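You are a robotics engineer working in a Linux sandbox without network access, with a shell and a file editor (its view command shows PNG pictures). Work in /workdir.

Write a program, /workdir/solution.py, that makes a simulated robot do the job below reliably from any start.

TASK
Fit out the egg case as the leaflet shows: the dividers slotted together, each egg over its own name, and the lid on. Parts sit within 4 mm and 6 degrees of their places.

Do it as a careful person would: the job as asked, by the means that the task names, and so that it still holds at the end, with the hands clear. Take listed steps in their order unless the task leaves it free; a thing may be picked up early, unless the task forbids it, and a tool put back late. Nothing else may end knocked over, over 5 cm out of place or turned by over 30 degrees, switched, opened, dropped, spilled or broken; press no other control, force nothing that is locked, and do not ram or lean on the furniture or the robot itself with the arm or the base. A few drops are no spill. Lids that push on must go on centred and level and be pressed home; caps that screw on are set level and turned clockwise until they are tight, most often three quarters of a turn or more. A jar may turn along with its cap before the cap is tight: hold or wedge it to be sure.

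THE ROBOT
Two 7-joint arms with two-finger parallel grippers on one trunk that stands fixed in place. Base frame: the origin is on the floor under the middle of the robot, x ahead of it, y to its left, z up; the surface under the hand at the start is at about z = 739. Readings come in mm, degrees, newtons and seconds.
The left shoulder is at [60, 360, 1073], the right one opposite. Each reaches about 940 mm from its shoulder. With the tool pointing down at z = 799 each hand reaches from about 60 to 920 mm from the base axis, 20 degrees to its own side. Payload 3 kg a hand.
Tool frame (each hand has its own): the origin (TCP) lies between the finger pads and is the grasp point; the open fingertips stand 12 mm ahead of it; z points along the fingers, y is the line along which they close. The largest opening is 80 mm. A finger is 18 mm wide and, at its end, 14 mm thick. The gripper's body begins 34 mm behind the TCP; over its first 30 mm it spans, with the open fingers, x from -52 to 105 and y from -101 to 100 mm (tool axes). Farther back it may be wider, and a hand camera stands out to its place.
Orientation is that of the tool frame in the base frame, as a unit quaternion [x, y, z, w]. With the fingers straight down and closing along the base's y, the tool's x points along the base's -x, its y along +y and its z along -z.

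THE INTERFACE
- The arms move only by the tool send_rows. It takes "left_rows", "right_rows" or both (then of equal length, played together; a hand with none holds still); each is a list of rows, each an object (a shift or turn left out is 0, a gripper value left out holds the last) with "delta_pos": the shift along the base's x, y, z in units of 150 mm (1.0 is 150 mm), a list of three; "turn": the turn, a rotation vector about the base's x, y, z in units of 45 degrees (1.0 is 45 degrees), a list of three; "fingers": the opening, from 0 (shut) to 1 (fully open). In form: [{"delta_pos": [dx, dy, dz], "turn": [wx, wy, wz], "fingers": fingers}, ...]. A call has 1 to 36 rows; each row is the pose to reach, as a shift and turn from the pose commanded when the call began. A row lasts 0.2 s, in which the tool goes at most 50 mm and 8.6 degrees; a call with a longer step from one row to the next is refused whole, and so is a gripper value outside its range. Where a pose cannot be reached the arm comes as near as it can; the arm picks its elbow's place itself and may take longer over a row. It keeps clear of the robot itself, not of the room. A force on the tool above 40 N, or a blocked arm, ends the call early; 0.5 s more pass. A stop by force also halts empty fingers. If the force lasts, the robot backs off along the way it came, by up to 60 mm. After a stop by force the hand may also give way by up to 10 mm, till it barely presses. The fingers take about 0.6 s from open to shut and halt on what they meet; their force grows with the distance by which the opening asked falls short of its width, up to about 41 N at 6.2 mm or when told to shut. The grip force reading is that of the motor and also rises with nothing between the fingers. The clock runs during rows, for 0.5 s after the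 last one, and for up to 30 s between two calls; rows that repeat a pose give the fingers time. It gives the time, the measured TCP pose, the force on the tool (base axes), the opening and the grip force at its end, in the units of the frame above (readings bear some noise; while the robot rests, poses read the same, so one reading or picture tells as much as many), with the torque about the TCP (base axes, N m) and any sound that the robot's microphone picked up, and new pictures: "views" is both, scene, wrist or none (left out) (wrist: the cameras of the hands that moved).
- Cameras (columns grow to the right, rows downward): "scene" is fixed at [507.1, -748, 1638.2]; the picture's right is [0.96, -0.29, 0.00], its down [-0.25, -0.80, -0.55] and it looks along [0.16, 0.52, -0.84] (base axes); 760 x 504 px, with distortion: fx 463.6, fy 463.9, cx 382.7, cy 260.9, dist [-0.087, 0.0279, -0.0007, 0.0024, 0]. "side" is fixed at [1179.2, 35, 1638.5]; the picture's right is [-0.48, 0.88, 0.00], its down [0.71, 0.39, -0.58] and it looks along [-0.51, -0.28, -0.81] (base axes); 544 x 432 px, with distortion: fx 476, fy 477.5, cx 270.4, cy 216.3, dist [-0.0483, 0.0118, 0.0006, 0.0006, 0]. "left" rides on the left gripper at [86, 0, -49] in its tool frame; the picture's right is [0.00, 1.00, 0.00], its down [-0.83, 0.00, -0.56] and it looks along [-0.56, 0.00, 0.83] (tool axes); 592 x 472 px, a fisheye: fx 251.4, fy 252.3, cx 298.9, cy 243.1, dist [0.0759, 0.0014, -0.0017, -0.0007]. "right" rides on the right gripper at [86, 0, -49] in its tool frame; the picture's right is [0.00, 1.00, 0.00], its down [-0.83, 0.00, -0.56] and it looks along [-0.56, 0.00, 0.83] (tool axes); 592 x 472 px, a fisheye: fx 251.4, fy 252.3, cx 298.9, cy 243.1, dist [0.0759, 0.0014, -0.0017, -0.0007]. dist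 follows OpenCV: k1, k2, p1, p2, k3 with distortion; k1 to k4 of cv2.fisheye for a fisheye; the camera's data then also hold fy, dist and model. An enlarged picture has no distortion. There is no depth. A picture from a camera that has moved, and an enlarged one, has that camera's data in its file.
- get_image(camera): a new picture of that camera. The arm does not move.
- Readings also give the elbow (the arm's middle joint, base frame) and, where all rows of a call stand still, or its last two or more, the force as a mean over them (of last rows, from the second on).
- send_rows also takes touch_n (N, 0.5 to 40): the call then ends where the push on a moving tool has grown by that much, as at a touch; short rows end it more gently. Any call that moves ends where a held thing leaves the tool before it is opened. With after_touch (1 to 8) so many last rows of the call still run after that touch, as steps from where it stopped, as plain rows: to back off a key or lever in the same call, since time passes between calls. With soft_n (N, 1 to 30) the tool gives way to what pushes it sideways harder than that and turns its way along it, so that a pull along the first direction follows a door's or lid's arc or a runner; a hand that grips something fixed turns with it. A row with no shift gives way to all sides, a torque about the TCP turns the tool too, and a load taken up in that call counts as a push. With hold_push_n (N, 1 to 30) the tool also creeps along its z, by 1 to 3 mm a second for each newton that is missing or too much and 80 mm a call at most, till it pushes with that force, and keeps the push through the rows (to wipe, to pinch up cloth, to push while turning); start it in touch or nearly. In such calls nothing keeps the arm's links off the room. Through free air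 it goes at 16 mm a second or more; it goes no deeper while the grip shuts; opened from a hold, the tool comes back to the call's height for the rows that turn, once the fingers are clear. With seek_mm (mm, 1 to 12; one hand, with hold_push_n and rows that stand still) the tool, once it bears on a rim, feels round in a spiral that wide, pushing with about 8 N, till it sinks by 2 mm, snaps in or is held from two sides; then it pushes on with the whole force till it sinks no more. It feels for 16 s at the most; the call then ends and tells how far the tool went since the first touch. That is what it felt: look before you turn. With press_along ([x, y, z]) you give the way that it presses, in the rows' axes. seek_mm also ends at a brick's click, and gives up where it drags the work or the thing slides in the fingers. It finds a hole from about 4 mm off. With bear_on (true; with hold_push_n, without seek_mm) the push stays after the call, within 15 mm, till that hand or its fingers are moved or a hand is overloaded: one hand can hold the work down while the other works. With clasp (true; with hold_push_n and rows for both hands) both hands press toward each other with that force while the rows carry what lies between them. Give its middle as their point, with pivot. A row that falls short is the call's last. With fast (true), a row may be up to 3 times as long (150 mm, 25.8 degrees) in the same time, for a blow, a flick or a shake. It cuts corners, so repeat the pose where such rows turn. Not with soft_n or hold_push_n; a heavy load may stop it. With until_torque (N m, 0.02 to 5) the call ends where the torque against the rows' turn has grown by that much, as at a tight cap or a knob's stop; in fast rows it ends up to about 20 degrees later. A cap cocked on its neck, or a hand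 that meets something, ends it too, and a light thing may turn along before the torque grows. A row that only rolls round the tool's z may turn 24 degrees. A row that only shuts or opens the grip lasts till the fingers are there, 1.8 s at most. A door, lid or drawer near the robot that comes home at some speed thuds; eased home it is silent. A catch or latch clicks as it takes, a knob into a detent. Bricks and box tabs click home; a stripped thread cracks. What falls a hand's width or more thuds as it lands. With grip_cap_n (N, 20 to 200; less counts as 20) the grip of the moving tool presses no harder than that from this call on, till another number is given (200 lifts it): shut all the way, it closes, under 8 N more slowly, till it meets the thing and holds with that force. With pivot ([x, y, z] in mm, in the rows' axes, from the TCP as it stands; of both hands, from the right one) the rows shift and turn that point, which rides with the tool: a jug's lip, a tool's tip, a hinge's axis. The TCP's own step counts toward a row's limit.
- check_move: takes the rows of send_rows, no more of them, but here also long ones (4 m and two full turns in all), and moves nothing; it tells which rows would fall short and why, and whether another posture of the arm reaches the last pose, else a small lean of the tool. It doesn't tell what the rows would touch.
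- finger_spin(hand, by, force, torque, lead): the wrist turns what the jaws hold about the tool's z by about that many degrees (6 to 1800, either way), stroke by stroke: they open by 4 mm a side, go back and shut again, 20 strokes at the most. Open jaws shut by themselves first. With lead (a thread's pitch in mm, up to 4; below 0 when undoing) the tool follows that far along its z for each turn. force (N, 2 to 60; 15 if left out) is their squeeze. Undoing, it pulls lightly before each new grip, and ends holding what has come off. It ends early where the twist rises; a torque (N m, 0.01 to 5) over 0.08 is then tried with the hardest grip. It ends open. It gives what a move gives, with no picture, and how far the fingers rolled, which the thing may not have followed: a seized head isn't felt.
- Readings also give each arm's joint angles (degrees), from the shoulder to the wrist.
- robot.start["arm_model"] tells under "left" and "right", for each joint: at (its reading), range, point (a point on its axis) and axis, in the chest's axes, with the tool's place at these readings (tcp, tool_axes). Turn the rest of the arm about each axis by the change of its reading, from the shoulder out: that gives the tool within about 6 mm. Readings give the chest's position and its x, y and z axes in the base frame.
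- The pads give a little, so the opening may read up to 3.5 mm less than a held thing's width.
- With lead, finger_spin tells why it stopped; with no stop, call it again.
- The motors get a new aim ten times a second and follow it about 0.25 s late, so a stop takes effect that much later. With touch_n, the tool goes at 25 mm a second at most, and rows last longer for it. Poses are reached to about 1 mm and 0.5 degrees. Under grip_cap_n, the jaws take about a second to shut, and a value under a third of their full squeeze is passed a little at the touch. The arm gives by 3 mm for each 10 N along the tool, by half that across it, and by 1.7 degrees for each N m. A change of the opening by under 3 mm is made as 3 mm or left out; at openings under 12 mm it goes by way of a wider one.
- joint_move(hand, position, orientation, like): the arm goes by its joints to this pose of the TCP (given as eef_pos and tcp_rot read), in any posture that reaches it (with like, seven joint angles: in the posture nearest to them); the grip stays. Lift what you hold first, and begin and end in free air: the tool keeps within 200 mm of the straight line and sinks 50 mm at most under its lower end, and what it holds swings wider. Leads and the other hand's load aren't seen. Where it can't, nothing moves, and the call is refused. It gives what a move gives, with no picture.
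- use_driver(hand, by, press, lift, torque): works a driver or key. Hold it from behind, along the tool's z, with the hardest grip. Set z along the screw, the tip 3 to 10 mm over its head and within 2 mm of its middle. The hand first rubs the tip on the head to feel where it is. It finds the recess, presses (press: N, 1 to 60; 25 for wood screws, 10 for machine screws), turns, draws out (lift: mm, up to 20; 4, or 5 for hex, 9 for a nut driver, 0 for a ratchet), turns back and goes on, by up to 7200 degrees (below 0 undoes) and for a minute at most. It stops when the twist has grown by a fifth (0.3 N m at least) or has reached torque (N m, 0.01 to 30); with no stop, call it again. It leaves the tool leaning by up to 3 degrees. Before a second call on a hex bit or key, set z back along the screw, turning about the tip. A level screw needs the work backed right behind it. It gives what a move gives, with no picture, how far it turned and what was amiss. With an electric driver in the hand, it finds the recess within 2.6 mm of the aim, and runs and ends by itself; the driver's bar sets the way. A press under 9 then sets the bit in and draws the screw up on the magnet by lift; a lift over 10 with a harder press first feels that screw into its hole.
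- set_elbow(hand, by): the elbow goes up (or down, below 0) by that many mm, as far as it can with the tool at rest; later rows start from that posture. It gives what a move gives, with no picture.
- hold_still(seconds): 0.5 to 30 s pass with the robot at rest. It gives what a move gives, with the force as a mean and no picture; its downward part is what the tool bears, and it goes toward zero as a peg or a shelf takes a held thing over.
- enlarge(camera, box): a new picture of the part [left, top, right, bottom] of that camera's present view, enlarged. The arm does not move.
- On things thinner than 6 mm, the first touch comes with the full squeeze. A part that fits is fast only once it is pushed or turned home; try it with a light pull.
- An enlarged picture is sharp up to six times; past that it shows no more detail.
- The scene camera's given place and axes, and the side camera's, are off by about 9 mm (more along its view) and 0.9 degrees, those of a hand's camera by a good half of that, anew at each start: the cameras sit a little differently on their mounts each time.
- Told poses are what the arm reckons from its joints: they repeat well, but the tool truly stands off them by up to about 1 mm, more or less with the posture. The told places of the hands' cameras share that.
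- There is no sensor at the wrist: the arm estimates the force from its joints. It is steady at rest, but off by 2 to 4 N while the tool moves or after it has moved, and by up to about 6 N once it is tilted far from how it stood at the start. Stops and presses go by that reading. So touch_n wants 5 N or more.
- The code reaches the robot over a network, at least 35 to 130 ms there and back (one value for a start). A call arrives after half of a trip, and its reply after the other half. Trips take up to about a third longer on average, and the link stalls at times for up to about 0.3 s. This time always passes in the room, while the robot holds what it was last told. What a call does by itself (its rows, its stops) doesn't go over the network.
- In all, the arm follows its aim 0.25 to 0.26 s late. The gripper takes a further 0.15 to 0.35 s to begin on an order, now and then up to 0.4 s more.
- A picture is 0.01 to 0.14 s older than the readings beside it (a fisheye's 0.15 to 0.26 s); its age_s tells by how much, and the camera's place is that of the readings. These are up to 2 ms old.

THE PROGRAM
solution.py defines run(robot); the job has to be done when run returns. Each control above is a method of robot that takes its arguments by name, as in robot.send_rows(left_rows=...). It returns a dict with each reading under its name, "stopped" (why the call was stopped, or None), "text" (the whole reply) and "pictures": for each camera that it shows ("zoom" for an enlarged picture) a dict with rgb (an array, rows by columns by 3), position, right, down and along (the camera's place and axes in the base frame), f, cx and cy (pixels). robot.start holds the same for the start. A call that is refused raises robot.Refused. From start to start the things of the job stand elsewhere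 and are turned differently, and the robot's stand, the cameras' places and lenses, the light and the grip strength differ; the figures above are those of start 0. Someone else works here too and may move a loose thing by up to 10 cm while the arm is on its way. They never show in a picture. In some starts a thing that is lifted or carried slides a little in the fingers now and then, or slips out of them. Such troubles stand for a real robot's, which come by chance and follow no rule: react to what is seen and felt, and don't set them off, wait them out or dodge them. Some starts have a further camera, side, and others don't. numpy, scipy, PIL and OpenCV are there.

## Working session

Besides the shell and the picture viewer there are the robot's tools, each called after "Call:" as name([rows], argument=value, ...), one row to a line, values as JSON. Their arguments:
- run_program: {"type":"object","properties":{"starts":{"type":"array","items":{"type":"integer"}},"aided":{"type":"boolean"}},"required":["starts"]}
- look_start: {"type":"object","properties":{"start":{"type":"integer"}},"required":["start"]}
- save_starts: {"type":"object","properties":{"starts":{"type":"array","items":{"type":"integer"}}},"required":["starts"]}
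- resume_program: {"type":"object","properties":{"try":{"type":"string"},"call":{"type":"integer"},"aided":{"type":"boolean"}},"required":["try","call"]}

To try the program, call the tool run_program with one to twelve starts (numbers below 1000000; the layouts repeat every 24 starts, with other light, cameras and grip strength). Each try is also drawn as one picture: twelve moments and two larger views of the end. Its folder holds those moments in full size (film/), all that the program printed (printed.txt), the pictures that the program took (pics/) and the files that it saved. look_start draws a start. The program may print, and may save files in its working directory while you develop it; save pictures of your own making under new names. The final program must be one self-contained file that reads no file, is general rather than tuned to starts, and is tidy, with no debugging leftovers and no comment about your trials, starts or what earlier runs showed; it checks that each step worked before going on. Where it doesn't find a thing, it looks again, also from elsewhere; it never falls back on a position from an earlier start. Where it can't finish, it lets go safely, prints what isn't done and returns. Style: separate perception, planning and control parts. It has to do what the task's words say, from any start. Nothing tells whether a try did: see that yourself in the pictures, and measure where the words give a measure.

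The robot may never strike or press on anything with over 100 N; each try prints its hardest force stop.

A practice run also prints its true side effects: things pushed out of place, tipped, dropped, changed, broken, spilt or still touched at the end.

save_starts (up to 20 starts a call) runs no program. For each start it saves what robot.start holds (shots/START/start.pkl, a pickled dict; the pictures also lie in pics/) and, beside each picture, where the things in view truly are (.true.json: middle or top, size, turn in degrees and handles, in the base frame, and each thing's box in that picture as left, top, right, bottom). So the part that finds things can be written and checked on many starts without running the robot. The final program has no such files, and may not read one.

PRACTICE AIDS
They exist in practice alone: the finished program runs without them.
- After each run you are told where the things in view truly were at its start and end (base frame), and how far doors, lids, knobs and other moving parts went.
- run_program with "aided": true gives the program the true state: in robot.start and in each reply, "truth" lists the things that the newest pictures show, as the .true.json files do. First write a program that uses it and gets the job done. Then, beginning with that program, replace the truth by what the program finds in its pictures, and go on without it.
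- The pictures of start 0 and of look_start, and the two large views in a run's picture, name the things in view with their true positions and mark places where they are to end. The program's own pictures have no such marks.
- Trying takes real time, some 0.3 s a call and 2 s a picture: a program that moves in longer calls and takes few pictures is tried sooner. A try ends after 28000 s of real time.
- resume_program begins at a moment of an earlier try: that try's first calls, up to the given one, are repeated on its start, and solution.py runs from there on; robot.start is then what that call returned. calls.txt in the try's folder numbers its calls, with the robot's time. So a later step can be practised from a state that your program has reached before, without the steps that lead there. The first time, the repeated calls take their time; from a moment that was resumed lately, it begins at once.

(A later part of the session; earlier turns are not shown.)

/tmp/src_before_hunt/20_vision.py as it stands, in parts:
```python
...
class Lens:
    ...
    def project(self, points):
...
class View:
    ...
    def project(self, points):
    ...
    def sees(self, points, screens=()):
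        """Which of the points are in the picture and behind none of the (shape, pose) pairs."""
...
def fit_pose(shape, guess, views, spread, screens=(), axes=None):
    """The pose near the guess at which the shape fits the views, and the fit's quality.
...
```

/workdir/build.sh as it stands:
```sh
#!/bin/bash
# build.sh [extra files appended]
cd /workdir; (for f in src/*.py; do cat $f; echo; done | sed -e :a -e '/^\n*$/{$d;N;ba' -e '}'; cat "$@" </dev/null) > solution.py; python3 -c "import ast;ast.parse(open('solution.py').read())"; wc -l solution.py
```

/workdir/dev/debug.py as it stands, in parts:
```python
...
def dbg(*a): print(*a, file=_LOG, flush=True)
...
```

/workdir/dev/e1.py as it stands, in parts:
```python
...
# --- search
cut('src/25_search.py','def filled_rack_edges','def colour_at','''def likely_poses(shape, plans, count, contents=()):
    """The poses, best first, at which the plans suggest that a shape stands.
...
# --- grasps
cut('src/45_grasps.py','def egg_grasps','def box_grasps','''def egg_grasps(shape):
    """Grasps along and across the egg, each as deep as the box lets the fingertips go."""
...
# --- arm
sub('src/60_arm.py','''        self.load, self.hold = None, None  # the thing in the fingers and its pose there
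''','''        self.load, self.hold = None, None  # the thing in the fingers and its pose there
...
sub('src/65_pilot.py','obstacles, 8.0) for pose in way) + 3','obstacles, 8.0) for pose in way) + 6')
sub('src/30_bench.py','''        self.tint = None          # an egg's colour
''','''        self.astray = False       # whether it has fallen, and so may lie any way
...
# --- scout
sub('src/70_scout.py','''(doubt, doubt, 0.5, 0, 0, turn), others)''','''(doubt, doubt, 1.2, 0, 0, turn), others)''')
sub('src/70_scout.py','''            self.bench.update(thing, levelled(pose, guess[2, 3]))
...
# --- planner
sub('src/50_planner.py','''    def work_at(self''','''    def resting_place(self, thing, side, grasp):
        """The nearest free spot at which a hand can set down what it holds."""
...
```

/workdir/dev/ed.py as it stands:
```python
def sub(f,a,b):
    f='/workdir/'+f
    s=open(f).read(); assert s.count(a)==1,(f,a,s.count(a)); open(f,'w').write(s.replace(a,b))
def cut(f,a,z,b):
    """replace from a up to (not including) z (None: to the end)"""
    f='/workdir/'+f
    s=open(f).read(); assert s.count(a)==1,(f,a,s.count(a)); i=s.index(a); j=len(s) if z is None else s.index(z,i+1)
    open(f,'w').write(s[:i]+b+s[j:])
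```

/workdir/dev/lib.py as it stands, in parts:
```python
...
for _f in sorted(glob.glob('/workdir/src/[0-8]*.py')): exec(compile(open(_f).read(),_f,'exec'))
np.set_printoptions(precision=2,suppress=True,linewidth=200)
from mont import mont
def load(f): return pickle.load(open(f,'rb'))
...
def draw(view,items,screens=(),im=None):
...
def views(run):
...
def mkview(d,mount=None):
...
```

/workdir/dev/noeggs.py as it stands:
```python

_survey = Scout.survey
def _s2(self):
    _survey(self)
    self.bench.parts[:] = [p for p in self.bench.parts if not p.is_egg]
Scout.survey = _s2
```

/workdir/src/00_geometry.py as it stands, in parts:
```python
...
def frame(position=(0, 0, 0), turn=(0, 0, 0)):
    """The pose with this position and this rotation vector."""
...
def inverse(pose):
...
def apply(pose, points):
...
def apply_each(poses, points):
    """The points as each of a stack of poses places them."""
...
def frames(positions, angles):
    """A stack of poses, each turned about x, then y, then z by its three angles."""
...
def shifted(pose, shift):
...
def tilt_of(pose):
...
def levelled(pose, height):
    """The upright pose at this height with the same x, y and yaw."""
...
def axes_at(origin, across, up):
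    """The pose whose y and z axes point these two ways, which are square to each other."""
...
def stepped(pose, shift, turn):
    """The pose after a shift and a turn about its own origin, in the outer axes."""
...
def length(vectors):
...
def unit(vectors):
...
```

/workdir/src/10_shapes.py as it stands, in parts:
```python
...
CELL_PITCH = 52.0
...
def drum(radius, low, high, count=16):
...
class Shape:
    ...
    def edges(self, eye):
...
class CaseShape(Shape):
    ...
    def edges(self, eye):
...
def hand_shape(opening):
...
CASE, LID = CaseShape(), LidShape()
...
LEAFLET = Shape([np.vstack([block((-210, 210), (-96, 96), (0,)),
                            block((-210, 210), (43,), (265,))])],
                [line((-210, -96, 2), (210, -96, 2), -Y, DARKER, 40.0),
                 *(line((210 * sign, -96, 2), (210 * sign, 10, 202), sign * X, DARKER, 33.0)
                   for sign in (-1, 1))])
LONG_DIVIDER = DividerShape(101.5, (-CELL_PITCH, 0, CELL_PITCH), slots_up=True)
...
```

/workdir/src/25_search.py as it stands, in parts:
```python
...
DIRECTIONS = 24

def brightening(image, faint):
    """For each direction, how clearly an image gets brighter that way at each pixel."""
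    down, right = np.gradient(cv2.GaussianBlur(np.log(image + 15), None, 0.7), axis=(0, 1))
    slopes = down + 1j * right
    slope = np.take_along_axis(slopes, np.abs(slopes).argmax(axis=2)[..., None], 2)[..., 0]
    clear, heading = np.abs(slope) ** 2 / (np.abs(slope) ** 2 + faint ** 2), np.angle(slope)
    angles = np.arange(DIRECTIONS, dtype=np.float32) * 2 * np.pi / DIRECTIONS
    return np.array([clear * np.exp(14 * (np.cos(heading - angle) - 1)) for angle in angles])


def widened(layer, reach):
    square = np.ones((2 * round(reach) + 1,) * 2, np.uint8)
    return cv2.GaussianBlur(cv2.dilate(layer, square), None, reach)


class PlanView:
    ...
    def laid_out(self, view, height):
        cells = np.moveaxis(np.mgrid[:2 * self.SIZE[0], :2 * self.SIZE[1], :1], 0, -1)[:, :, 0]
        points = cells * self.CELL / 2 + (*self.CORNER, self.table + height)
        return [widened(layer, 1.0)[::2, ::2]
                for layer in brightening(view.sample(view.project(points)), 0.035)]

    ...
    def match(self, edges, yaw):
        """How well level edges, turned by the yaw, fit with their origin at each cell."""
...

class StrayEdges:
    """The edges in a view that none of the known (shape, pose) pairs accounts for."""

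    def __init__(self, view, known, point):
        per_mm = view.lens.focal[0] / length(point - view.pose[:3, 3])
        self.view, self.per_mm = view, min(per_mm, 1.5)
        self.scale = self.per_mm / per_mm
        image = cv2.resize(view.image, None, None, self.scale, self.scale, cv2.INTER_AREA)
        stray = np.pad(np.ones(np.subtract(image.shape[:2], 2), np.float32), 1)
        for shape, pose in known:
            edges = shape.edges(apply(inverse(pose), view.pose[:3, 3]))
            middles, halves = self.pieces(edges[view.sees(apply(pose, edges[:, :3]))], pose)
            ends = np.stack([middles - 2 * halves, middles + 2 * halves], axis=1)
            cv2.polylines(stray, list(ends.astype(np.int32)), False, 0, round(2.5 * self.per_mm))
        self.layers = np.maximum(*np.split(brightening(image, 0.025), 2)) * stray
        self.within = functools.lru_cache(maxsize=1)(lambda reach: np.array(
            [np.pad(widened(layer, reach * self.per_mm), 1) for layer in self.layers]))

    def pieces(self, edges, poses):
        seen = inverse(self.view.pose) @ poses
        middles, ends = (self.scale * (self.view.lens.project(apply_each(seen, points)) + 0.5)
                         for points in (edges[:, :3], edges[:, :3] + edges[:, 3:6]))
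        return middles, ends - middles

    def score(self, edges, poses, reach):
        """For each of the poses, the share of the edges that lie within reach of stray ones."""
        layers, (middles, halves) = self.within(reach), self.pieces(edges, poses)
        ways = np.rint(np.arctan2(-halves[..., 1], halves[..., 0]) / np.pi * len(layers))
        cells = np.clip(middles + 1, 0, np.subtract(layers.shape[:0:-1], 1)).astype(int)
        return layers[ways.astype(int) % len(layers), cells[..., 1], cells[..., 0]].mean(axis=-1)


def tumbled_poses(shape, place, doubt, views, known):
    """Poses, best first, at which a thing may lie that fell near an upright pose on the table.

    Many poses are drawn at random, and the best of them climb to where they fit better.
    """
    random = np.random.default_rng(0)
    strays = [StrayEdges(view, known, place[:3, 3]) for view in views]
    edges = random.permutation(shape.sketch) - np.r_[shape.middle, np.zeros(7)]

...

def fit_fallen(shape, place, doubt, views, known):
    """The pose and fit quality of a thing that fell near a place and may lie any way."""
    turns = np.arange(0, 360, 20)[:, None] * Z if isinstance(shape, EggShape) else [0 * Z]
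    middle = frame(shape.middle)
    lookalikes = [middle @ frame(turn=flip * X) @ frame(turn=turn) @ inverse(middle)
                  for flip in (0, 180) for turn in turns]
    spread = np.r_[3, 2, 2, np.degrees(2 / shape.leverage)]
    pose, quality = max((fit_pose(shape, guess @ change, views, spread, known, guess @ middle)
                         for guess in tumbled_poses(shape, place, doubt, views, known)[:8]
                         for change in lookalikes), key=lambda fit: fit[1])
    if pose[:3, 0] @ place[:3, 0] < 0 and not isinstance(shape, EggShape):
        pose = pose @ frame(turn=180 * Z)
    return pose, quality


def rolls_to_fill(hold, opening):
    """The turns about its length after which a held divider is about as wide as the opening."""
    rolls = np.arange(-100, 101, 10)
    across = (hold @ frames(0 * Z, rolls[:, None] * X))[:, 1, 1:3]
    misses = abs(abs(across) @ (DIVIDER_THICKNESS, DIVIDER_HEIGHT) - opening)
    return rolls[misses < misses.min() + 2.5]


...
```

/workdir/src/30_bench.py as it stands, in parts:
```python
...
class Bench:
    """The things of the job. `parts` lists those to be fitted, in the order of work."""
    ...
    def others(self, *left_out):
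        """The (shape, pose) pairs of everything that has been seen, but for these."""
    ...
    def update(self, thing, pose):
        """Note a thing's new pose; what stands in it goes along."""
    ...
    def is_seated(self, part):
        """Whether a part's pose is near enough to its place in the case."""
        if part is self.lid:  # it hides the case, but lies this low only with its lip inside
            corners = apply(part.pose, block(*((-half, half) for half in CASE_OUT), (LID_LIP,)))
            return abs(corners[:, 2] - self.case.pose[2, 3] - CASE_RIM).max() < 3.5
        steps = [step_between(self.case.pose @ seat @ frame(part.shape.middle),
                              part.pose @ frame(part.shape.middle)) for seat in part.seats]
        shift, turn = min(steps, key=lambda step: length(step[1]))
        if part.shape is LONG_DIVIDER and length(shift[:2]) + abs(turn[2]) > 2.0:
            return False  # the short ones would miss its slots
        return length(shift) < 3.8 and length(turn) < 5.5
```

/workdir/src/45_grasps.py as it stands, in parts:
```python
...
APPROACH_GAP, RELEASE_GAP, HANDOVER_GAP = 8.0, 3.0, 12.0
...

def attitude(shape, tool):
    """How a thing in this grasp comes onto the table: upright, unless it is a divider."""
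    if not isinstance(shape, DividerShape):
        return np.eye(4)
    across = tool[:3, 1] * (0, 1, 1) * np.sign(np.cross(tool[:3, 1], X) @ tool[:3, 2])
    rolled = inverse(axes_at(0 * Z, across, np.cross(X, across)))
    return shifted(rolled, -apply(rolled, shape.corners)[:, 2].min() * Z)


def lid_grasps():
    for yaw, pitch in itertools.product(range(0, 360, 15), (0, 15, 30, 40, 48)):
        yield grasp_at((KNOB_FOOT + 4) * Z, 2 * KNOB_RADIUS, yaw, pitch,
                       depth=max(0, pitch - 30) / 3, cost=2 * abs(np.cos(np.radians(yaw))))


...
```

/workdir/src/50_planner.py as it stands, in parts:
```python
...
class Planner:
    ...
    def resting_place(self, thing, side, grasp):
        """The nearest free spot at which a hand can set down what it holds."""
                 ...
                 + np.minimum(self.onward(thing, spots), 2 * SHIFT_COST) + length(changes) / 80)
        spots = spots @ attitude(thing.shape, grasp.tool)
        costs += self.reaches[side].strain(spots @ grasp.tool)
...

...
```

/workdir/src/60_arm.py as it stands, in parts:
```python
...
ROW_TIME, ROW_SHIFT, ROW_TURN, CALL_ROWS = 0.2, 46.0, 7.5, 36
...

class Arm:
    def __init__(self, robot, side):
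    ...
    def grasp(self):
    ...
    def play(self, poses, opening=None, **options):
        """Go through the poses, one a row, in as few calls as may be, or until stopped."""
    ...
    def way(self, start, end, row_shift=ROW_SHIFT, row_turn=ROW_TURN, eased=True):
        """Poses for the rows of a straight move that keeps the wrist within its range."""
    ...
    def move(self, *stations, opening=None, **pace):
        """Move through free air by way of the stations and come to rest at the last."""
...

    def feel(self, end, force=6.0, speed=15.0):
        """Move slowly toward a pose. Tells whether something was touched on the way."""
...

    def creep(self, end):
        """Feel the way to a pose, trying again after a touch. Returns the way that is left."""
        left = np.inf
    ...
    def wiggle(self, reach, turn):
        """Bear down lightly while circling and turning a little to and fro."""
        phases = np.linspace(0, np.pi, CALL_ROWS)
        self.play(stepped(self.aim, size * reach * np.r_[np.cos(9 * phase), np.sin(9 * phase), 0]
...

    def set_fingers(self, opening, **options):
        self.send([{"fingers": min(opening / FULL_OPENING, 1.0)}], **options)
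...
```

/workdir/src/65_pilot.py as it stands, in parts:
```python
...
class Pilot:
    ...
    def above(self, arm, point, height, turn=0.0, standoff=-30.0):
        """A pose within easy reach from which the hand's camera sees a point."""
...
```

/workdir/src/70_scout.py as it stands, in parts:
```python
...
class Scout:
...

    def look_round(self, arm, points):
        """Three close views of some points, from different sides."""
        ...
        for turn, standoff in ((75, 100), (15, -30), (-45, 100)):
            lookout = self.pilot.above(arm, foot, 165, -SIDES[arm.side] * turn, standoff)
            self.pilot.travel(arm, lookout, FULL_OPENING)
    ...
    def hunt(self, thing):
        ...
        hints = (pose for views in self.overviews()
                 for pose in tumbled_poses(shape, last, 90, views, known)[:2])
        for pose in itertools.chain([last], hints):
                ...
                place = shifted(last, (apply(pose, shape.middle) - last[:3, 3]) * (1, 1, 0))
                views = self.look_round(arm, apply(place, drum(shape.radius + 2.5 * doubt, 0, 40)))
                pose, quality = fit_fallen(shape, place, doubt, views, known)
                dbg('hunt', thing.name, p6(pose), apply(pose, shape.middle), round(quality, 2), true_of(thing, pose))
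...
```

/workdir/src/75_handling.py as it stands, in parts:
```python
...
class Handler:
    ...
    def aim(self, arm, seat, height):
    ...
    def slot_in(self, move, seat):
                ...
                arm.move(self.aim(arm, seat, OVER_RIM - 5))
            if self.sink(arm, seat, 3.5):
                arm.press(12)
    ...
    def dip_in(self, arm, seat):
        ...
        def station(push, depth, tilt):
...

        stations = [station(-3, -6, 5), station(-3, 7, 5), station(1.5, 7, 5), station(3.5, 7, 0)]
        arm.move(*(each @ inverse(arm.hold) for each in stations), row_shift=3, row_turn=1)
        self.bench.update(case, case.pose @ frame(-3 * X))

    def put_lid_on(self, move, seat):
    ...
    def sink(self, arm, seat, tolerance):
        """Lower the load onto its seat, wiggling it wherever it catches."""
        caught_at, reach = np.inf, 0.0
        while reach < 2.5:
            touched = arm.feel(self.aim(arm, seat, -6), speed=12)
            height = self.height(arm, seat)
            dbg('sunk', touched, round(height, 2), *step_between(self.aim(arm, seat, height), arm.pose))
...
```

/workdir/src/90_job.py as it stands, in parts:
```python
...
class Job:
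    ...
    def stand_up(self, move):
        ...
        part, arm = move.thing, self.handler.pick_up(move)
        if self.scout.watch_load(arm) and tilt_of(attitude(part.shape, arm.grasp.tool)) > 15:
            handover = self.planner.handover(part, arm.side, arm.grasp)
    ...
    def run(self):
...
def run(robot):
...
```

```bash
cd /workdir/dev && python3 - <<'E'
from ed import *
cut('src/60_arm.py','    def feel(self, end','    def creep(self, end):','''    def feel(self, end, force=6.0, speed=15.0, sway=0.0):
        """Move slowly toward a pose. Tells whether something was touched on the way."""
        poses = self.way(self.aim, end, speed * ROW_TIME, eased=False)
        self.play([*swaying(poses, sway, 0.25 * sway), end], touch_n=force)
        return bool(self.stopped)

''')
cut('src/60_arm.py','''        phases = np.linspace(0, np.pi, CALL_ROWS)''','    def set_fingers(','''        low = shifted(self.aim, -1.8 * Z)
        self.play([*swaying([low] * (CALL_ROWS - 1), reach, turn, rows_a_circle=8), low])

''')
sub('src/60_arm.py','''class Arm:''','''def swaying(poses, reach, turn, rows_a_circle=5):
    """The poses with level circles and turns to and fro laid over them, growing at first."""
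    for row, pose in enumerate(poses):
        phase, size = 2 * np.pi * row / rows_a_circle, min(1.0, row / (2 * rows_a_circle))
        yield stepped(pose, size * reach * np.r_[np.cos(phase), np.sin(phase), 0],
                      turn * np.sin(0.55 * phase) * Z)


class Arm:''')
sub('src/75_handling.py','''        stations = [station(-3, -6, 5), station(-3, 7, 5), station(1.5, 7, 5), station(3.5, 7, 0)]
        arm.move(*(each @ inverse(arm.hold) for each in stations), row_shift=3, row_turn=1)
        self.bench.update(case, case.pose @ frame(-3 * X))
''','''        way = ((-3, -6, 5), (-3, 7, 5), (1.5, 7, 5), (3.5, 7, 0), (2.7, 7, 0))
        arm.move(*(station(*each) @ inverse(arm.hold) for each in way), row_shift=3, row_turn=1)
        self.bench.update(case, case.pose @ frame(-2.7 * X))
''')
sub('src/75_handling.py','''        while reach < 2.5:
            touched = arm.feel(self.aim(arm, seat, -6), speed=12)
''','''        # The long divider binds between the walls like a drawer unless it is kept swaying.
        manner = (10, 4, 1.0) if arm.load.shape is LONG_DIVIDER else (6, 12, 0.0)
        while reach < 2.5:
            touched = arm.feel(self.aim(arm, seat, -6), *manner)
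''')
sub('src/75_handling.py','self.aim(arm, seat, -6), *manner','self.aim(arm, seat, -8), *manner')
sub('src/75_handling.py','self.sink(arm, seat, 3.5)','self.sink(arm, seat, 4.5)')
sub('src/30_bench.py','''abs(turn[2]) > 2.0:
            return False  # the short ones would miss its slots''','''abs(turn[2]) > 3.0:
            return False  # an end stands beside its groove''')
cut('src/45_grasps.py','def attitude(shape, tool):','def lid_grasps():','''def attitude(shape, grasp):
    """How low and at what roll a thing in this grasp comes onto the table."""
    pose, tool = np.eye(4), grasp.tool
    if isinstance(shape, DividerShape):
        across = tool[:3, 1] * (0, 1, 1) * np.sign(np.cross(tool[:3, 1], X) @ tool[:3, 2])
        pose = inverse(axes_at(0 * Z, across, np.cross(X, across)))
    hand = apply(pose @ tool, hand_shape(round(grasp.width + APPROACH_GAP)).corners)
    return shifted(pose, -min(apply(pose, shape.corners)[:, 2].min(), hand[:, 2].min() - 1.2) * Z)


''')
sub('src/50_planner.py','attitude(thing.shape, grasp.tool)','attitude(thing.shape, grasp)')
sub('src/90_job.py','attitude(part.shape, arm.grasp.tool)','attitude(part.shape, arm.grasp)')
cut('src/25_search.py','def tumbled_poses(','def rolls_to_fill(','''class FallSite:
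    """Some views of where a thing fell, near an upright pose on the table."""

    def __init__(self, shape, place, views, known):
        self.shape, self.place, self.views, self.known = shape, place, views, known
        self.strays = [StrayEdges(view, known, place[:3, 3]) for view in views]
        self.random = np.random.default_rng(0)
        self.edges = self.random.permutation(shape.sketch) - np.r_[shape.middle, np.zeros(7)]

    def scores(self, middles, count, reach):
        """How well the thing fits in all the views with its middle at each of these poses."""
        return np.mean([np.sqrt(stray.score(self.edges[:count], middles, reach))
                        for stray in self.strays], axis=0) ** 2

    def guesses(self, doubt):
        """Likely poses, best first: the best of many random ones climb to where they fit."""
        shape, random, best = self.shape, self.random, []
        spread = (doubt, doubt, 30, 10 if shape is LID else 100, 10, 25)
        for _ in range(80):
            draws = random.standard_t(3, (5000, 6)) * spread
            draws[:, 2] = abs(draws[:, 2])
            poses = self.place @ frames(draws[:, :3], draws[:, 3:])
            best += list(poses[np.argsort(-self.scores(poses, 20, 3.0))[:5]])
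        for reach in np.repeat((3.0, 2.0, 1.2, 0.7), 6):
            steps = random.standard_t(2, (40, 6)) * (random.random((40, 6)) < 0.5) * reach
            steps *= np.r_[4, 1, 1.5, np.degrees(1.5 / shape.leverage)] * np.arange(40)[:, None] / 25
            poses = np.array(best)[:, None] @ frames(steps[:, :3], steps[:, 3:])
            worth = self.scores(poses, 60, reach)
            best = poses[np.arange(len(poses)), worth.argmax(axis=1)]
            best = best[np.argsort(-worth.max(axis=1))[:round(0.93 * len(best))]]
        distinct = []
        for pose in best:
            if all(length((pose - other)[:3, 3]) + 12 * length(np.cross(pose[:3, 2], other[:3, 2])) > 5
                   for other in distinct):
                distinct.append(pose)
        return [pose @ frame(-shape.middle) for pose in distinct]

    def fit(self, guess):
        """The pose near a guess that fits the views, and a quality that discounts known edges."""
        middle = frame(self.shape.middle)
        spread = np.r_[3, 2, 2, np.degrees(2 / self.shape.leverage)]
        pose, quality = fit_pose(self.shape, guess, self.views, spread, self.known, guess @ middle)
        stray = self.scores(pose @ middle, None, 0.7)
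        dbg('      cand', apply(pose, self.shape.middle), tilt_of(pose).round(), round(quality, 2), round(stray, 2))
        return pose, min(quality, 2 * stray)

    def best_fit(self, doubt):
        def best_of(guesses):
            return max(map(self.fit, guesses), key=lambda fit: fit[1])

        pose, _ = best_of(self.guesses(doubt)[:8])
        pose, quality = best_of(pose @ change for change in lookalikes(self.shape))
        if pose[:3, 0] @ self.place[:3, 0] < 0 and not isinstance(self.shape, EggShape):
            pose = pose @ frame(turn=180 * Z)  # the same, but the way round that it was
        return pose, quality


def lookalikes(shape):
    """Changes of a shape's pose that leave most of its edges where they were."""
    shifts = (0, -CELL_PITCH, CELL_PITCH) if shape is LONG_DIVIDER else (0,)
    yaws = range(0, 360, 20) if isinstance(shape, EggShape) else (0,)
    for shift, yaw, flip in itertools.product(shifts, yaws, (0, 180)):
        yield frame(shape.middle + shift * X, flip * X) @ frame(-shape.middle, yaw * Z)


''')
sub('src/70_scout.py','tumbled_poses(shape, last, 90, views, known)[:2]','FallSite(shape, last, views, known).guesses(90)[:2]')
sub('src/70_scout.py','fit_fallen(shape, place, doubt, views, known)','FallSite(shape, place, views, known).best_fit(doubt)')
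sub('dev/lib.py','np.set_printoptions','def dbg(*a): pass\nnp.set_printoptions')
E
cat > hunts.py <<'E'
# replays the hunts of runs: hunts.py run[:k]...
import lib
from lib import *
import re,time
ims=[]
for arg in sys.argv[1:]:
    run,*ks=arg.split('/')[-1].split(':'); vs={d['n']:d for d in views(run)}; last=[]; k=-1
    if ks: lib.dbg=print
    for l in open(f'../runs/{run}/log.txt'):
        if m:=re.match(r'#(\d+) enlarge',l): last.append(int(m[1]))
        if m:=re.match(r'hunt ([a-z ]+) \[.*\] \[(.*?)\] [0-9.]+ (\(.*)?',l):
            k+=1; ds=[vs[n] for n in last[-3:]]; st=ds[0]['state']; b=Bench(); b.table=st['table']
            for t in b.things: t.pose=st['things'][t.name][0]
            th=[t for t in b.things if t.name==m[1]][0]; place=levelled(th.pose,b.table)
            if k%2: place[:2,3]=prev[:2]
            prev=np.array(m[2].split(),float)
            if ks and str(k) not in ks: continue
            V=[mkview(d) for d in ds]; t=time.time(); fs=FallSite(th.shape,place,V,b.others(th)); pose,q=fs.best_fit(6 if k%2 else 35)
            print(run,k,th.name[:10],apply(pose,th.shape.middle),round(tilt_of(pose)),'q %.2f stray %.2f t %.1f'%(q,fs.scores(pose@frame(th.shape.middle),None,.7),time.time()-t),m[3])
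            if ks:
                for v in V:
                    f=f'/tmp/h{len(ims)}.png'; cv2.imwrite(f,draw(v,[(th.shape,pose)],b.others(th))); ims.append(f)
if ims:
    import subprocess; subprocess.run(['python3','mont.py','../pics/a.png','3','560','0',*ims])
E
python3 hunts.py 017_start18 017_start12
```

```text
017_start18 0 long divid [ 724.91 -135.84  809.4 ] 24 q 0.72 stray 0.56 t 7.4 ('TRUE', [725.0, -136.0, 810.0], -93.0, 24)
017_start18 1 long divid [ 724.77 -135.52  810.02] 24 q 0.67 stray 0.58 t 7.5 ('TRUE', [725.0, -136.0, 810.0], -93.0, 24)
017_start18 2 long divid [1181.52   27.44  786.66] 117 q 0.75 stray 0.58 t 6.3 ('TRUE', [725.0, -136.0, 810.0], -93.0, 24)
017_start18 3 long divid [1113.93  -26.52  803.13] 150 q 0.62 stray 0.35 t 6.6 ('TRUE', [725.0, -136.0, 810.0], -93.0, 24)
017_start18 4 long divid [ 725.15 -135.66  809.4 ] 24 q 0.77 stray 0.61 t 7.6 ('TRUE', [725.0, -136.0, 810.0], -93.0, 24)
017_start18 5 long divid [719.68 -35.8  765.7 ] 163 q 0.38 stray 0.38 t 7.6 ('TRUE', [725.0, -136.0, 810.0], -93.0, 24)
017_start18 6 long divid [667.44 -33.55 762.39] 58 q 0.41 stray 0.37 t 6.7 ('TRUE', [725.0, -136.0, 810.0], -93.0, 24)
017_start18 7 long divid [726.45 -77.54 755.49] 86 q 0.58 stray 0.36 t 7.2 ('TRUE', [725.0, -136.0, 810.0], -93.0, 24)
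017_start18 8 long divid [666.93 -75.99 745.75] 30 q 0.51 stray 0.42 t 6.6 ('TRUE', [725.0, -136.0, 810.0], -93.0, 24)
017_start18 9 long divid [667.4  -74.47 746.84] 3 q 0.57 stray 0.44 t 6.9 ('TRUE', [725.0, -136.0, 810.0], -93.0, 24)
017_start12 0 long divid [753.41 -92.51 762.37] 44 q 0.81 stray 0.52 t 7.5 ('TRUE', [753.0, -92.0, 763.0], -76.0, 44)
017_start12 1 long divid [753.07 -92.29 762.82] 44 q 0.80 stray 0.55 t 6.8 ('TRUE', [753.0, -92.0, 763.0], -76.0, 44)
```

```bash
cd /workdir/dev && cat > t33.py <<'E'
from lib import *
fs=[]
for run,ns in (('017_start18',(61,63,65)),('017_start12',(62,64,66))):
    vs={d['n']:d for d in views(run)}
    for n in ns:
        d=vs[n]; st=d['state']; b=Bench()
        for t in b.things: t.pose=st['things'][t.name][0]
        s=StrayEdges(mkview(d),b.others(b.dividers[0]),levelled(b.dividers[0].pose,st['table'])[:3,3]); print(s.per_mm,s.scale,s.layers.shape)
        L=s.within(0.7); hsv=np.stack([L.argmax(0)*15,0*L[0]+255,L.max(0)*255],-1).astype(np.uint8)
        f=f'/tmp/s{n}.png'; cv2.imwrite(f,cv2.cvtColor(hsv,cv2.COLOR_HSV2BGR)); fs.append(f)
import subprocess; subprocess.run(['python3','mont.py','../pics/a.png','3','480','0',*fs])
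E
python3 t33.py
```

```text
1.1571270222216703 1.0 (12, 592, 592)
0.6182700954065832 1.0 (12, 592, 592)
1.1404559108113181 1.0 (12, 592, 592)
1.112287950029791 1.0 (12, 592, 592)
0.6768750529681017 1.0 (12, 592, 592)
1.1175213739352254 1.0 (12, 592, 592)
```

View /workdir/pics/a.png

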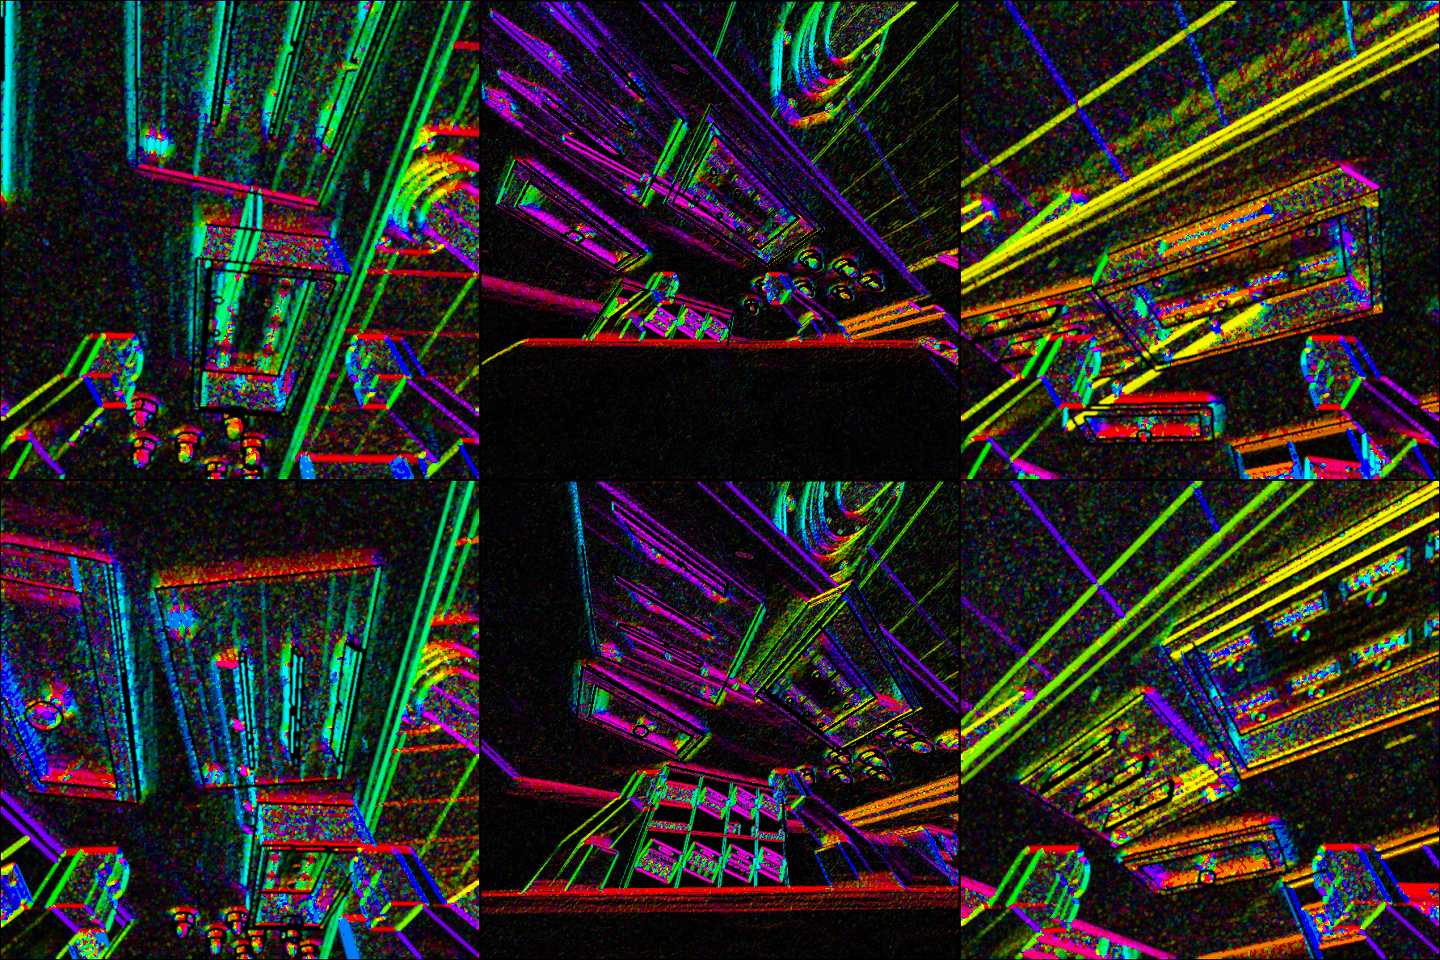

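```bash
cd /workdir/dev && python3 - <<'E'
from ed import *
cut('src/25_search.py','def brightening(image, faint):','def widened(','''def brightening(image, crisp=False):
    """For each direction, how clearly an image gets brighter that way at each pixel.

    If `crisp`, only the middle of a sharp edge counts, and no soft shadow.
    """
    down, right = np.gradient(cv2.GaussianBlur(np.log(image + 15), None, 0.7), axis=(0, 1))
    slopes = down + 1j * right
    slope = np.take_along_axis(slopes, np.abs(slopes).argmax(axis=2)[..., None], 2)[..., 0]
    steep, heading = np.abs(slope), np.angle(slope)
    if crisp:
        steep = 3 * np.maximum(steep - 1.2 * cv2.GaussianBlur(steep, None, 2.0), 0)
    clear = steep ** 2 / (steep ** 2 + 0.035 ** 2)
    angles = np.arange(DIRECTIONS, dtype=np.float32) * 2 * np.pi / DIRECTIONS
    return np.array([clear * np.exp(14 * (np.cos(heading - angle) - 1)) for angle in angles])


''')
sub('src/25_search.py','view.project(points)), 0.035)]','view.project(points)))]')
cut('src/25_search.py','class StrayEdges:','    def score(self, edges, poses, reach):','''class StrayEdges:
    """The edges in a view that none of the known (shape, pose) pairs accounts for."""

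    def __init__(self, view, known, point):
        self.view = view
        per_mm = view.lens.focal[0] / length(point - view.pose[:3, 3])
        stray = np.ones(view.image.shape[:2], np.float32)
        for shape, pose in known:
            edges = shape.edges(apply(inverse(pose), view.pose[:3, 3]))
            middles, halves = self.pieces(edges[view.sees(apply(pose, edges[:, :3]))], pose)
            ends = np.stack([middles - 2 * halves, middles + 2 * halves], axis=1)
            cv2.polylines(stray, list(ends.astype(np.int32)), False, 0, int(2 + 1.5 * per_mm))
            if shape is LEAFLET:  # full of lines
                corners = view.project(apply(pose, shape.corners)).clip(-1e4, 1e4)
                cv2.fillConvexPoly(stray, cv2.convexHull(corners.astype(np.int32)), 0)
        layers = np.maximum(*np.split(brightening(view.image, crisp=True), 2)) * stray
        self.within = functools.lru_cache(maxsize=1)(lambda reach: np.array(
            [np.pad(widened(layer, max(reach * per_mm, 0.8)), 1) for layer in layers]))

    def pieces(self, edges, poses):
        seen = inverse(self.view.pose) @ poses
        middles, ends = (self.view.lens.project(apply_each(seen, points)) + 0.5
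                         for points in (edges[:, :3], edges[:, :3] + edges[:, 3:6]))
        return middles, ends - middles

''')
sub('src/25_search.py','''                corners = view.project(apply(pose, shape.corners)).clip(-1e4, 1e4)
                cv2.fillConvexPoly(stray, cv2.convexHull(corners.astype(np.int32)), 0)
''','''                points = apply(inverse(view.pose) @ pose, shape.wireframe)
                pixels = view.lens.project(points[unit(points)[:, 2] > 0.2]).astype(np.int32)
                if len(pixels):
                    cv2.fillConvexPoly(stray, cv2.convexHull(pixels), 0)
''')
sub('src/70_scout.py','def look_round(self, arm, points):','def look_round(self, arm, points, height=165):')
sub('src/70_scout.py','above(arm, foot, 165,','above(arm, foot, height,')
sub('src/70_scout.py','''                views = self.look_round(arm, apply(place, drum(shape.radius + 2.5 * doubt, 0, 40)))
''','''                region = apply(place, drum(shape.radius + 2.5 * doubt, 0, 40))
                if doubt < 10:
                    region = apply(pose, shape.middle + 1.3 * (shape.corners - shape.middle))
                views = self.look_round(arm, region, 150 + 2 * doubt)
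''')
E
sed -i 's/print(s.per_mm,s.scale,s.layers.shape)/pass/' t33.py; python3 t33.py & python3 hunts.py 017_start18 017_start12
```

```text
017_start18 0 long divid [ 724.91 -135.84  809.4 ] 24 q 0.72 stray 0.43 t 7.6 ('TRUE', [725.0, -136.0, 810.0], -93.0, 24)
017_start18 1 long divid [ 724.77 -135.52  810.02] 24 q 0.67 stray 0.39 t 7.9 ('TRUE', [725.0, -136.0, 810.0], -93.0, 24)
017_start18 2 long divid [ 962.9  -126.14  821.19] 93 q 0.15 stray 0.08 t 6.9 ('TRUE', [725.0, -136.0, 810.0], -93.0, 24)
017_start18 3 long divid [1088.63  -77.59  747.58] 53 q 0.10 stray 0.05 t 6.9 ('TRUE', [725.0, -136.0, 810.0], -93.0, 24)
017_start18 4 long divid [ 725.15 -135.66  809.4 ] 24 q 0.77 stray 0.43 t 7.1 ('TRUE', [725.0, -136.0, 810.0], -93.0, 24)
017_start18 5 long divid [726.72 -88.17 789.01] 24 q 0.55 stray 0.29 t 6.8 ('TRUE', [725.0, -136.0, 810.0], -93.0, 24)
017_start18 6 long divid [ 579.76 -113.73  737.25] 169 q 0.52 stray 0.29 t 7.2 ('TRUE', [725.0, -136.0, 810.0], -93.0, 24)
017_start18 7 long divid [720.6  -69.67 752.09] 17 q 0.49 stray 0.25 t 6.8 ('TRUE', [725.0, -136.0, 810.0], -93.0, 24)
017_start18 8 long divid [ 747.09 -152.02  800.86] 139 q 0.52 stray 0.26 t 6.7 ('TRUE', [725.0, -136.0, 810.0], -93.0, 24)
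017_start18 9 long divid [720.5  -75.54 748.13] 19 q 0.46 stray 0.23 t 6.6 ('TRUE', [725.0, -136.0, 810.0], -93.0, 24)
017_start12 0 long divid [753.41 -92.51 762.37] 44 q 0.81 stray 0.41 t 6.7 ('TRUE', [753.0, -92.0, 763.0], -76.0, 44)
017_start12 1 long divid [753.07 -92.29 762.82] 44 q 0.80 stray 0.43 t 6.8 ('TRUE', [753.0, -92.0, 763.0], -76.0, 44)
```

View /workdir/pics/a.png

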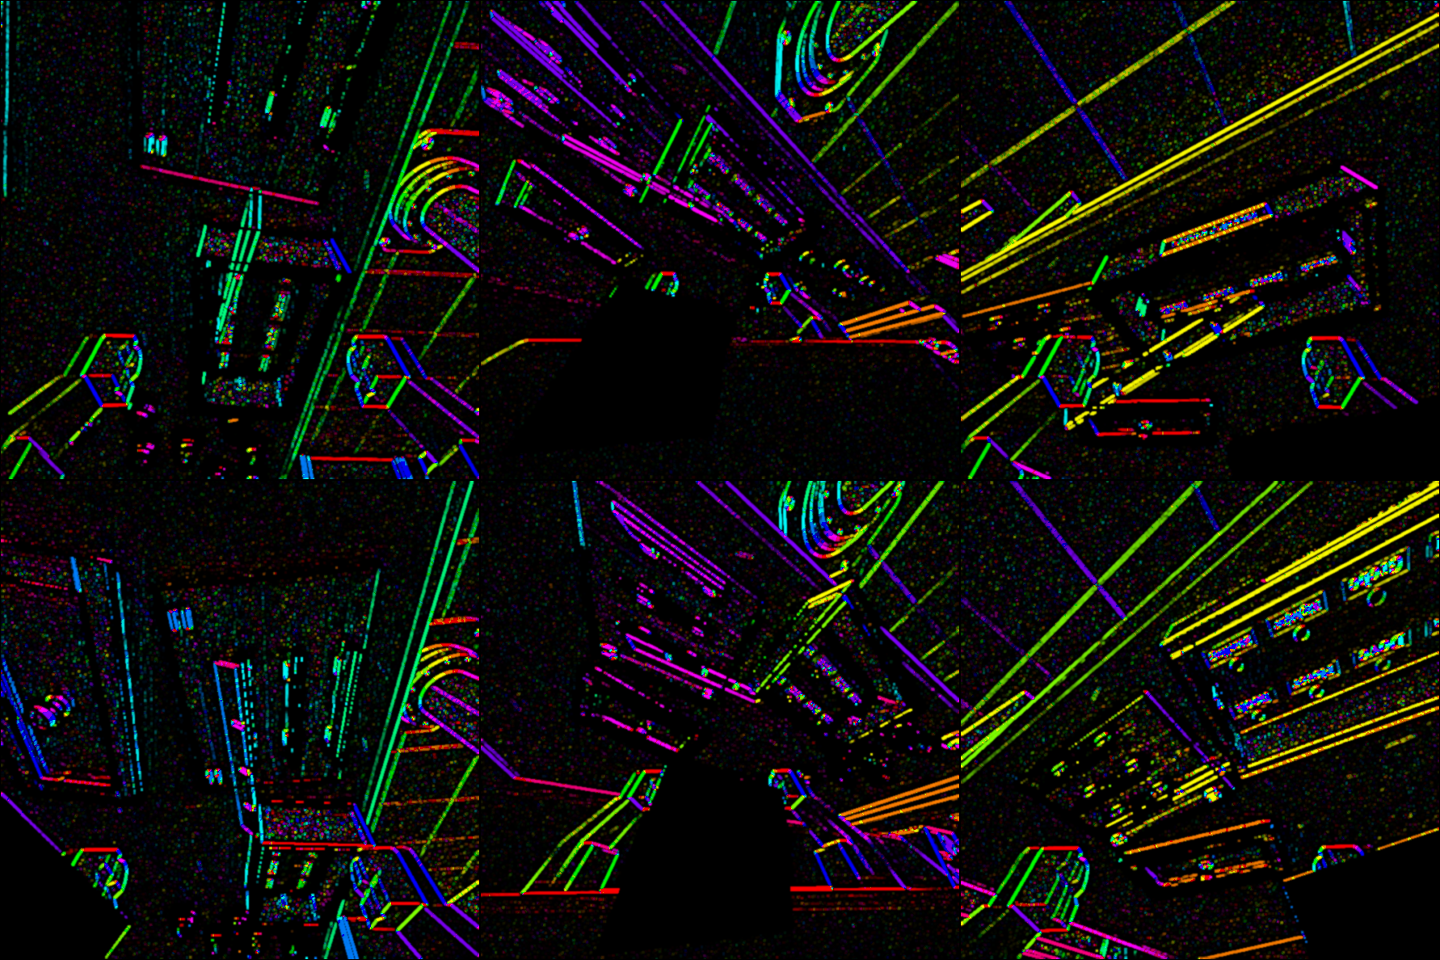

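```bash
cd /workdir && sed -i 's/min(quality, 2 \* stray)/min(quality, 0.38 + stray)/' src/25_search.py && ./build.sh dev/debug.py dev/f1.py dev/noeggs.py
```

```text
2361 solution.py
```

Call:
run_program(starts=[18,12], aided=true)

```text
start 18: the program ran to its end; ended at 727 s after 358 calls; force stops 0; side effects: none; picture: runs/019_start18/film.png
truly, at the start (base frame, mm): egg case middle [778.0, -8.0, 778.0], turned -117.0 degrees; long divider middle [784.0, -304.0, 770.0], turned -95.0 degrees; short divider middle [665.0, -293.0, 770.0], turned -95.0 degrees; short divider middle [705.0, -297.0, 770.0], turned -95.0 degrees; short divider middle [745.0, -300.0, 770.0], turned -95.0 degrees; boxed thrush egg middle [834.0, 169.0, 765.0], turned -57.0 degrees; boxed dove egg middle [937.0, 224.0, 767.0], turned -94.0 degrees; boxed plover egg middle [645.0, 273.0, 770.0], turned -99.0 degrees; boxed rook egg middle [762.0, 270.0, 769.0], turned -111.0 degrees; boxed kestrel egg middle [842.0, 303.0, 769.0], turned -55.0 degrees; boxed grebe egg middle [687.0, 172.0, 769.0], turned -112.0 degrees; boxed nightjar egg middle [702.0, 394.0, 767.0], turned -47.0 degrees; boxed starling egg middle [626.0, 401.0, 766.0], turned -81.0 degrees; glazed lid middle [941.0, -290.0, 767.0], turned -110.0 degrees; divider rack middle [725.0, -299.0, 758.0], turned -95.0 degrees
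truly, at the end (base frame, mm): egg case middle [693.0, -52.0, 778.0], turned -90.0 degrees; long divider middle [693.0, -52.0, 770.0], turned -90.0 degrees; short divider middle [642.0, -216.0, 752.0], turned -93.0 degrees; short divider middle [693.0, -1.0, 770.0], turned 0.0 degrees; short divider middle [693.0, -52.0, 770.0], turned -180.0 degrees; boxed thrush egg middle [834.0, 169.0, 765.0], turned -57.0 degrees; boxed dove egg middle [937.0, 224.0, 767.0], turned -94.0 degrees; boxed plover egg middle [645.0, 273.0, 770.0], turned -99.0 degrees; boxed rook egg middle [762.0, 270.0, 769.0], turned -111.0 degrees; boxed kestrel egg middle [842.0, 303.0, 769.0], turned -55.0 degrees; boxed grebe egg middle [687.0, 172.0, 769.0], turned -112.0 degrees; boxed nightjar egg middle [702.0, 394.0, 767.0], turned -47.0 degrees; boxed starling egg middle [626.0, 401.0, 766.0], turned -81.0 degrees; glazed lid middle [941.0, -290.0, 767.0], turned -110.0 degrees; divider rack middle [724.0, -298.0, 758.0], turned -95.0 degrees
Setback: the long divider slipped out of the fingers.
Setback: the hand met something on its way to the long divider.
Setback: the long divider does not stand where it was set down.
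Setback: the middle short divider slipped out of the fingers.
Setback: the left short divider slipped out of the fingers.
Setback: the right short divider slipped out of the fingers.
Setback: no hand can bring the right short divider to its place.
Setback: no hand can bring the right short divider to its place.
Setback: no hand can bring the right short divider to its place.
Setback: no hand can bring the right short divider to its place.
aborted

start 12: the program ran to its end; ended at 1382 s after 559 calls; force stops 0; side effects: none; picture: runs/019_start12/film.png
truly, at the start (base frame, mm): egg case middle [786.0, 136.0, 773.0], turned -112.0 degrees; long divider middle [794.0, -143.0, 765.0], turned -77.0 degrees; short divider middle [677.0, -170.0, 765.0], turned -77.0 degrees; short divider middle [716.0, -161.0, 765.0], turned -77.0 degrees; short divider middle [755.0, -152.0, 765.0], turned -77.0 degrees; boxed thrush egg middle [706.0, 307.0, 760.0], turned -63.0 degrees; boxed dove egg middle [809.0, 323.0, 762.0], turned -68.0 degrees; boxed plover egg middle [580.0, 381.0, 765.0], turned -91.0 degrees; boxed rook egg middle [655.0, 380.0, 764.0], turned -98.0 degrees; boxed kestrel egg middle [740.0, 399.0, 764.0], turned -91.0 degrees; boxed grebe egg middle [594.0, 312.0, 764.0], turned -52.0 degrees; boxed nightjar egg middle [667.0, 492.0, 762.0], turned -57.0 degrees; boxed starling egg middle [510.0, 473.0, 761.0], turned -65.0 degrees; glazed lid middle [917.0, -133.0, 762.0], turned -91.0 degrees
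truly, at the end (base frame, mm): egg case middle [654.0, 83.0, 773.0], turned -85.0 degrees; long divider middle [654.0, 83.0, 765.0], turned -85.0 degrees; short divider middle [675.0, -171.0, 765.0], turned -75.0 degrees; short divider middle [714.0, -160.0, 764.0], turned -95.0 degrees; short divider middle [653.0, 83.0, 765.0], turned 5.0 degrees; boxed thrush egg middle [706.0, 307.0, 760.0], turned -63.0 degrees; boxed dove egg middle [809.0, 323.0, 762.0], turned -68.0 degrees; boxed plover egg middle [580.0, 381.0, 765.0], turned -91.0 degrees; boxed rook egg middle [655.0, 380.0, 764.0], turned -98.0 degrees; boxed kestrel egg middle [740.0, 399.0, 764.0], turned -91.0 degrees; boxed grebe egg middle [594.0, 312.0, 764.0], turned -52.0 degrees; boxed nightjar egg middle [667.0, 492.0, 762.0], turned -57.0 degrees; boxed starling egg middle [510.0, 473.0, 761.0], turned -65.0 degrees; glazed lid middle [917.0, -133.0, 762.0], turned -91.0 degrees; divider rack middle [732.0, -156.0, 753.0], turned -75.0 degrees
Setback: the long divider slipped out of the fingers.
Setback: the middle short divider slipped out of the fingers.
Setback: the left short divider slipped out of the fingers.
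Setback: the left short divider was not found after its fall.
Setback: the right hand did not get through.
Setback: the right hand did not get through.
Setback: the left short divider was not found after its fall.
aborted
```

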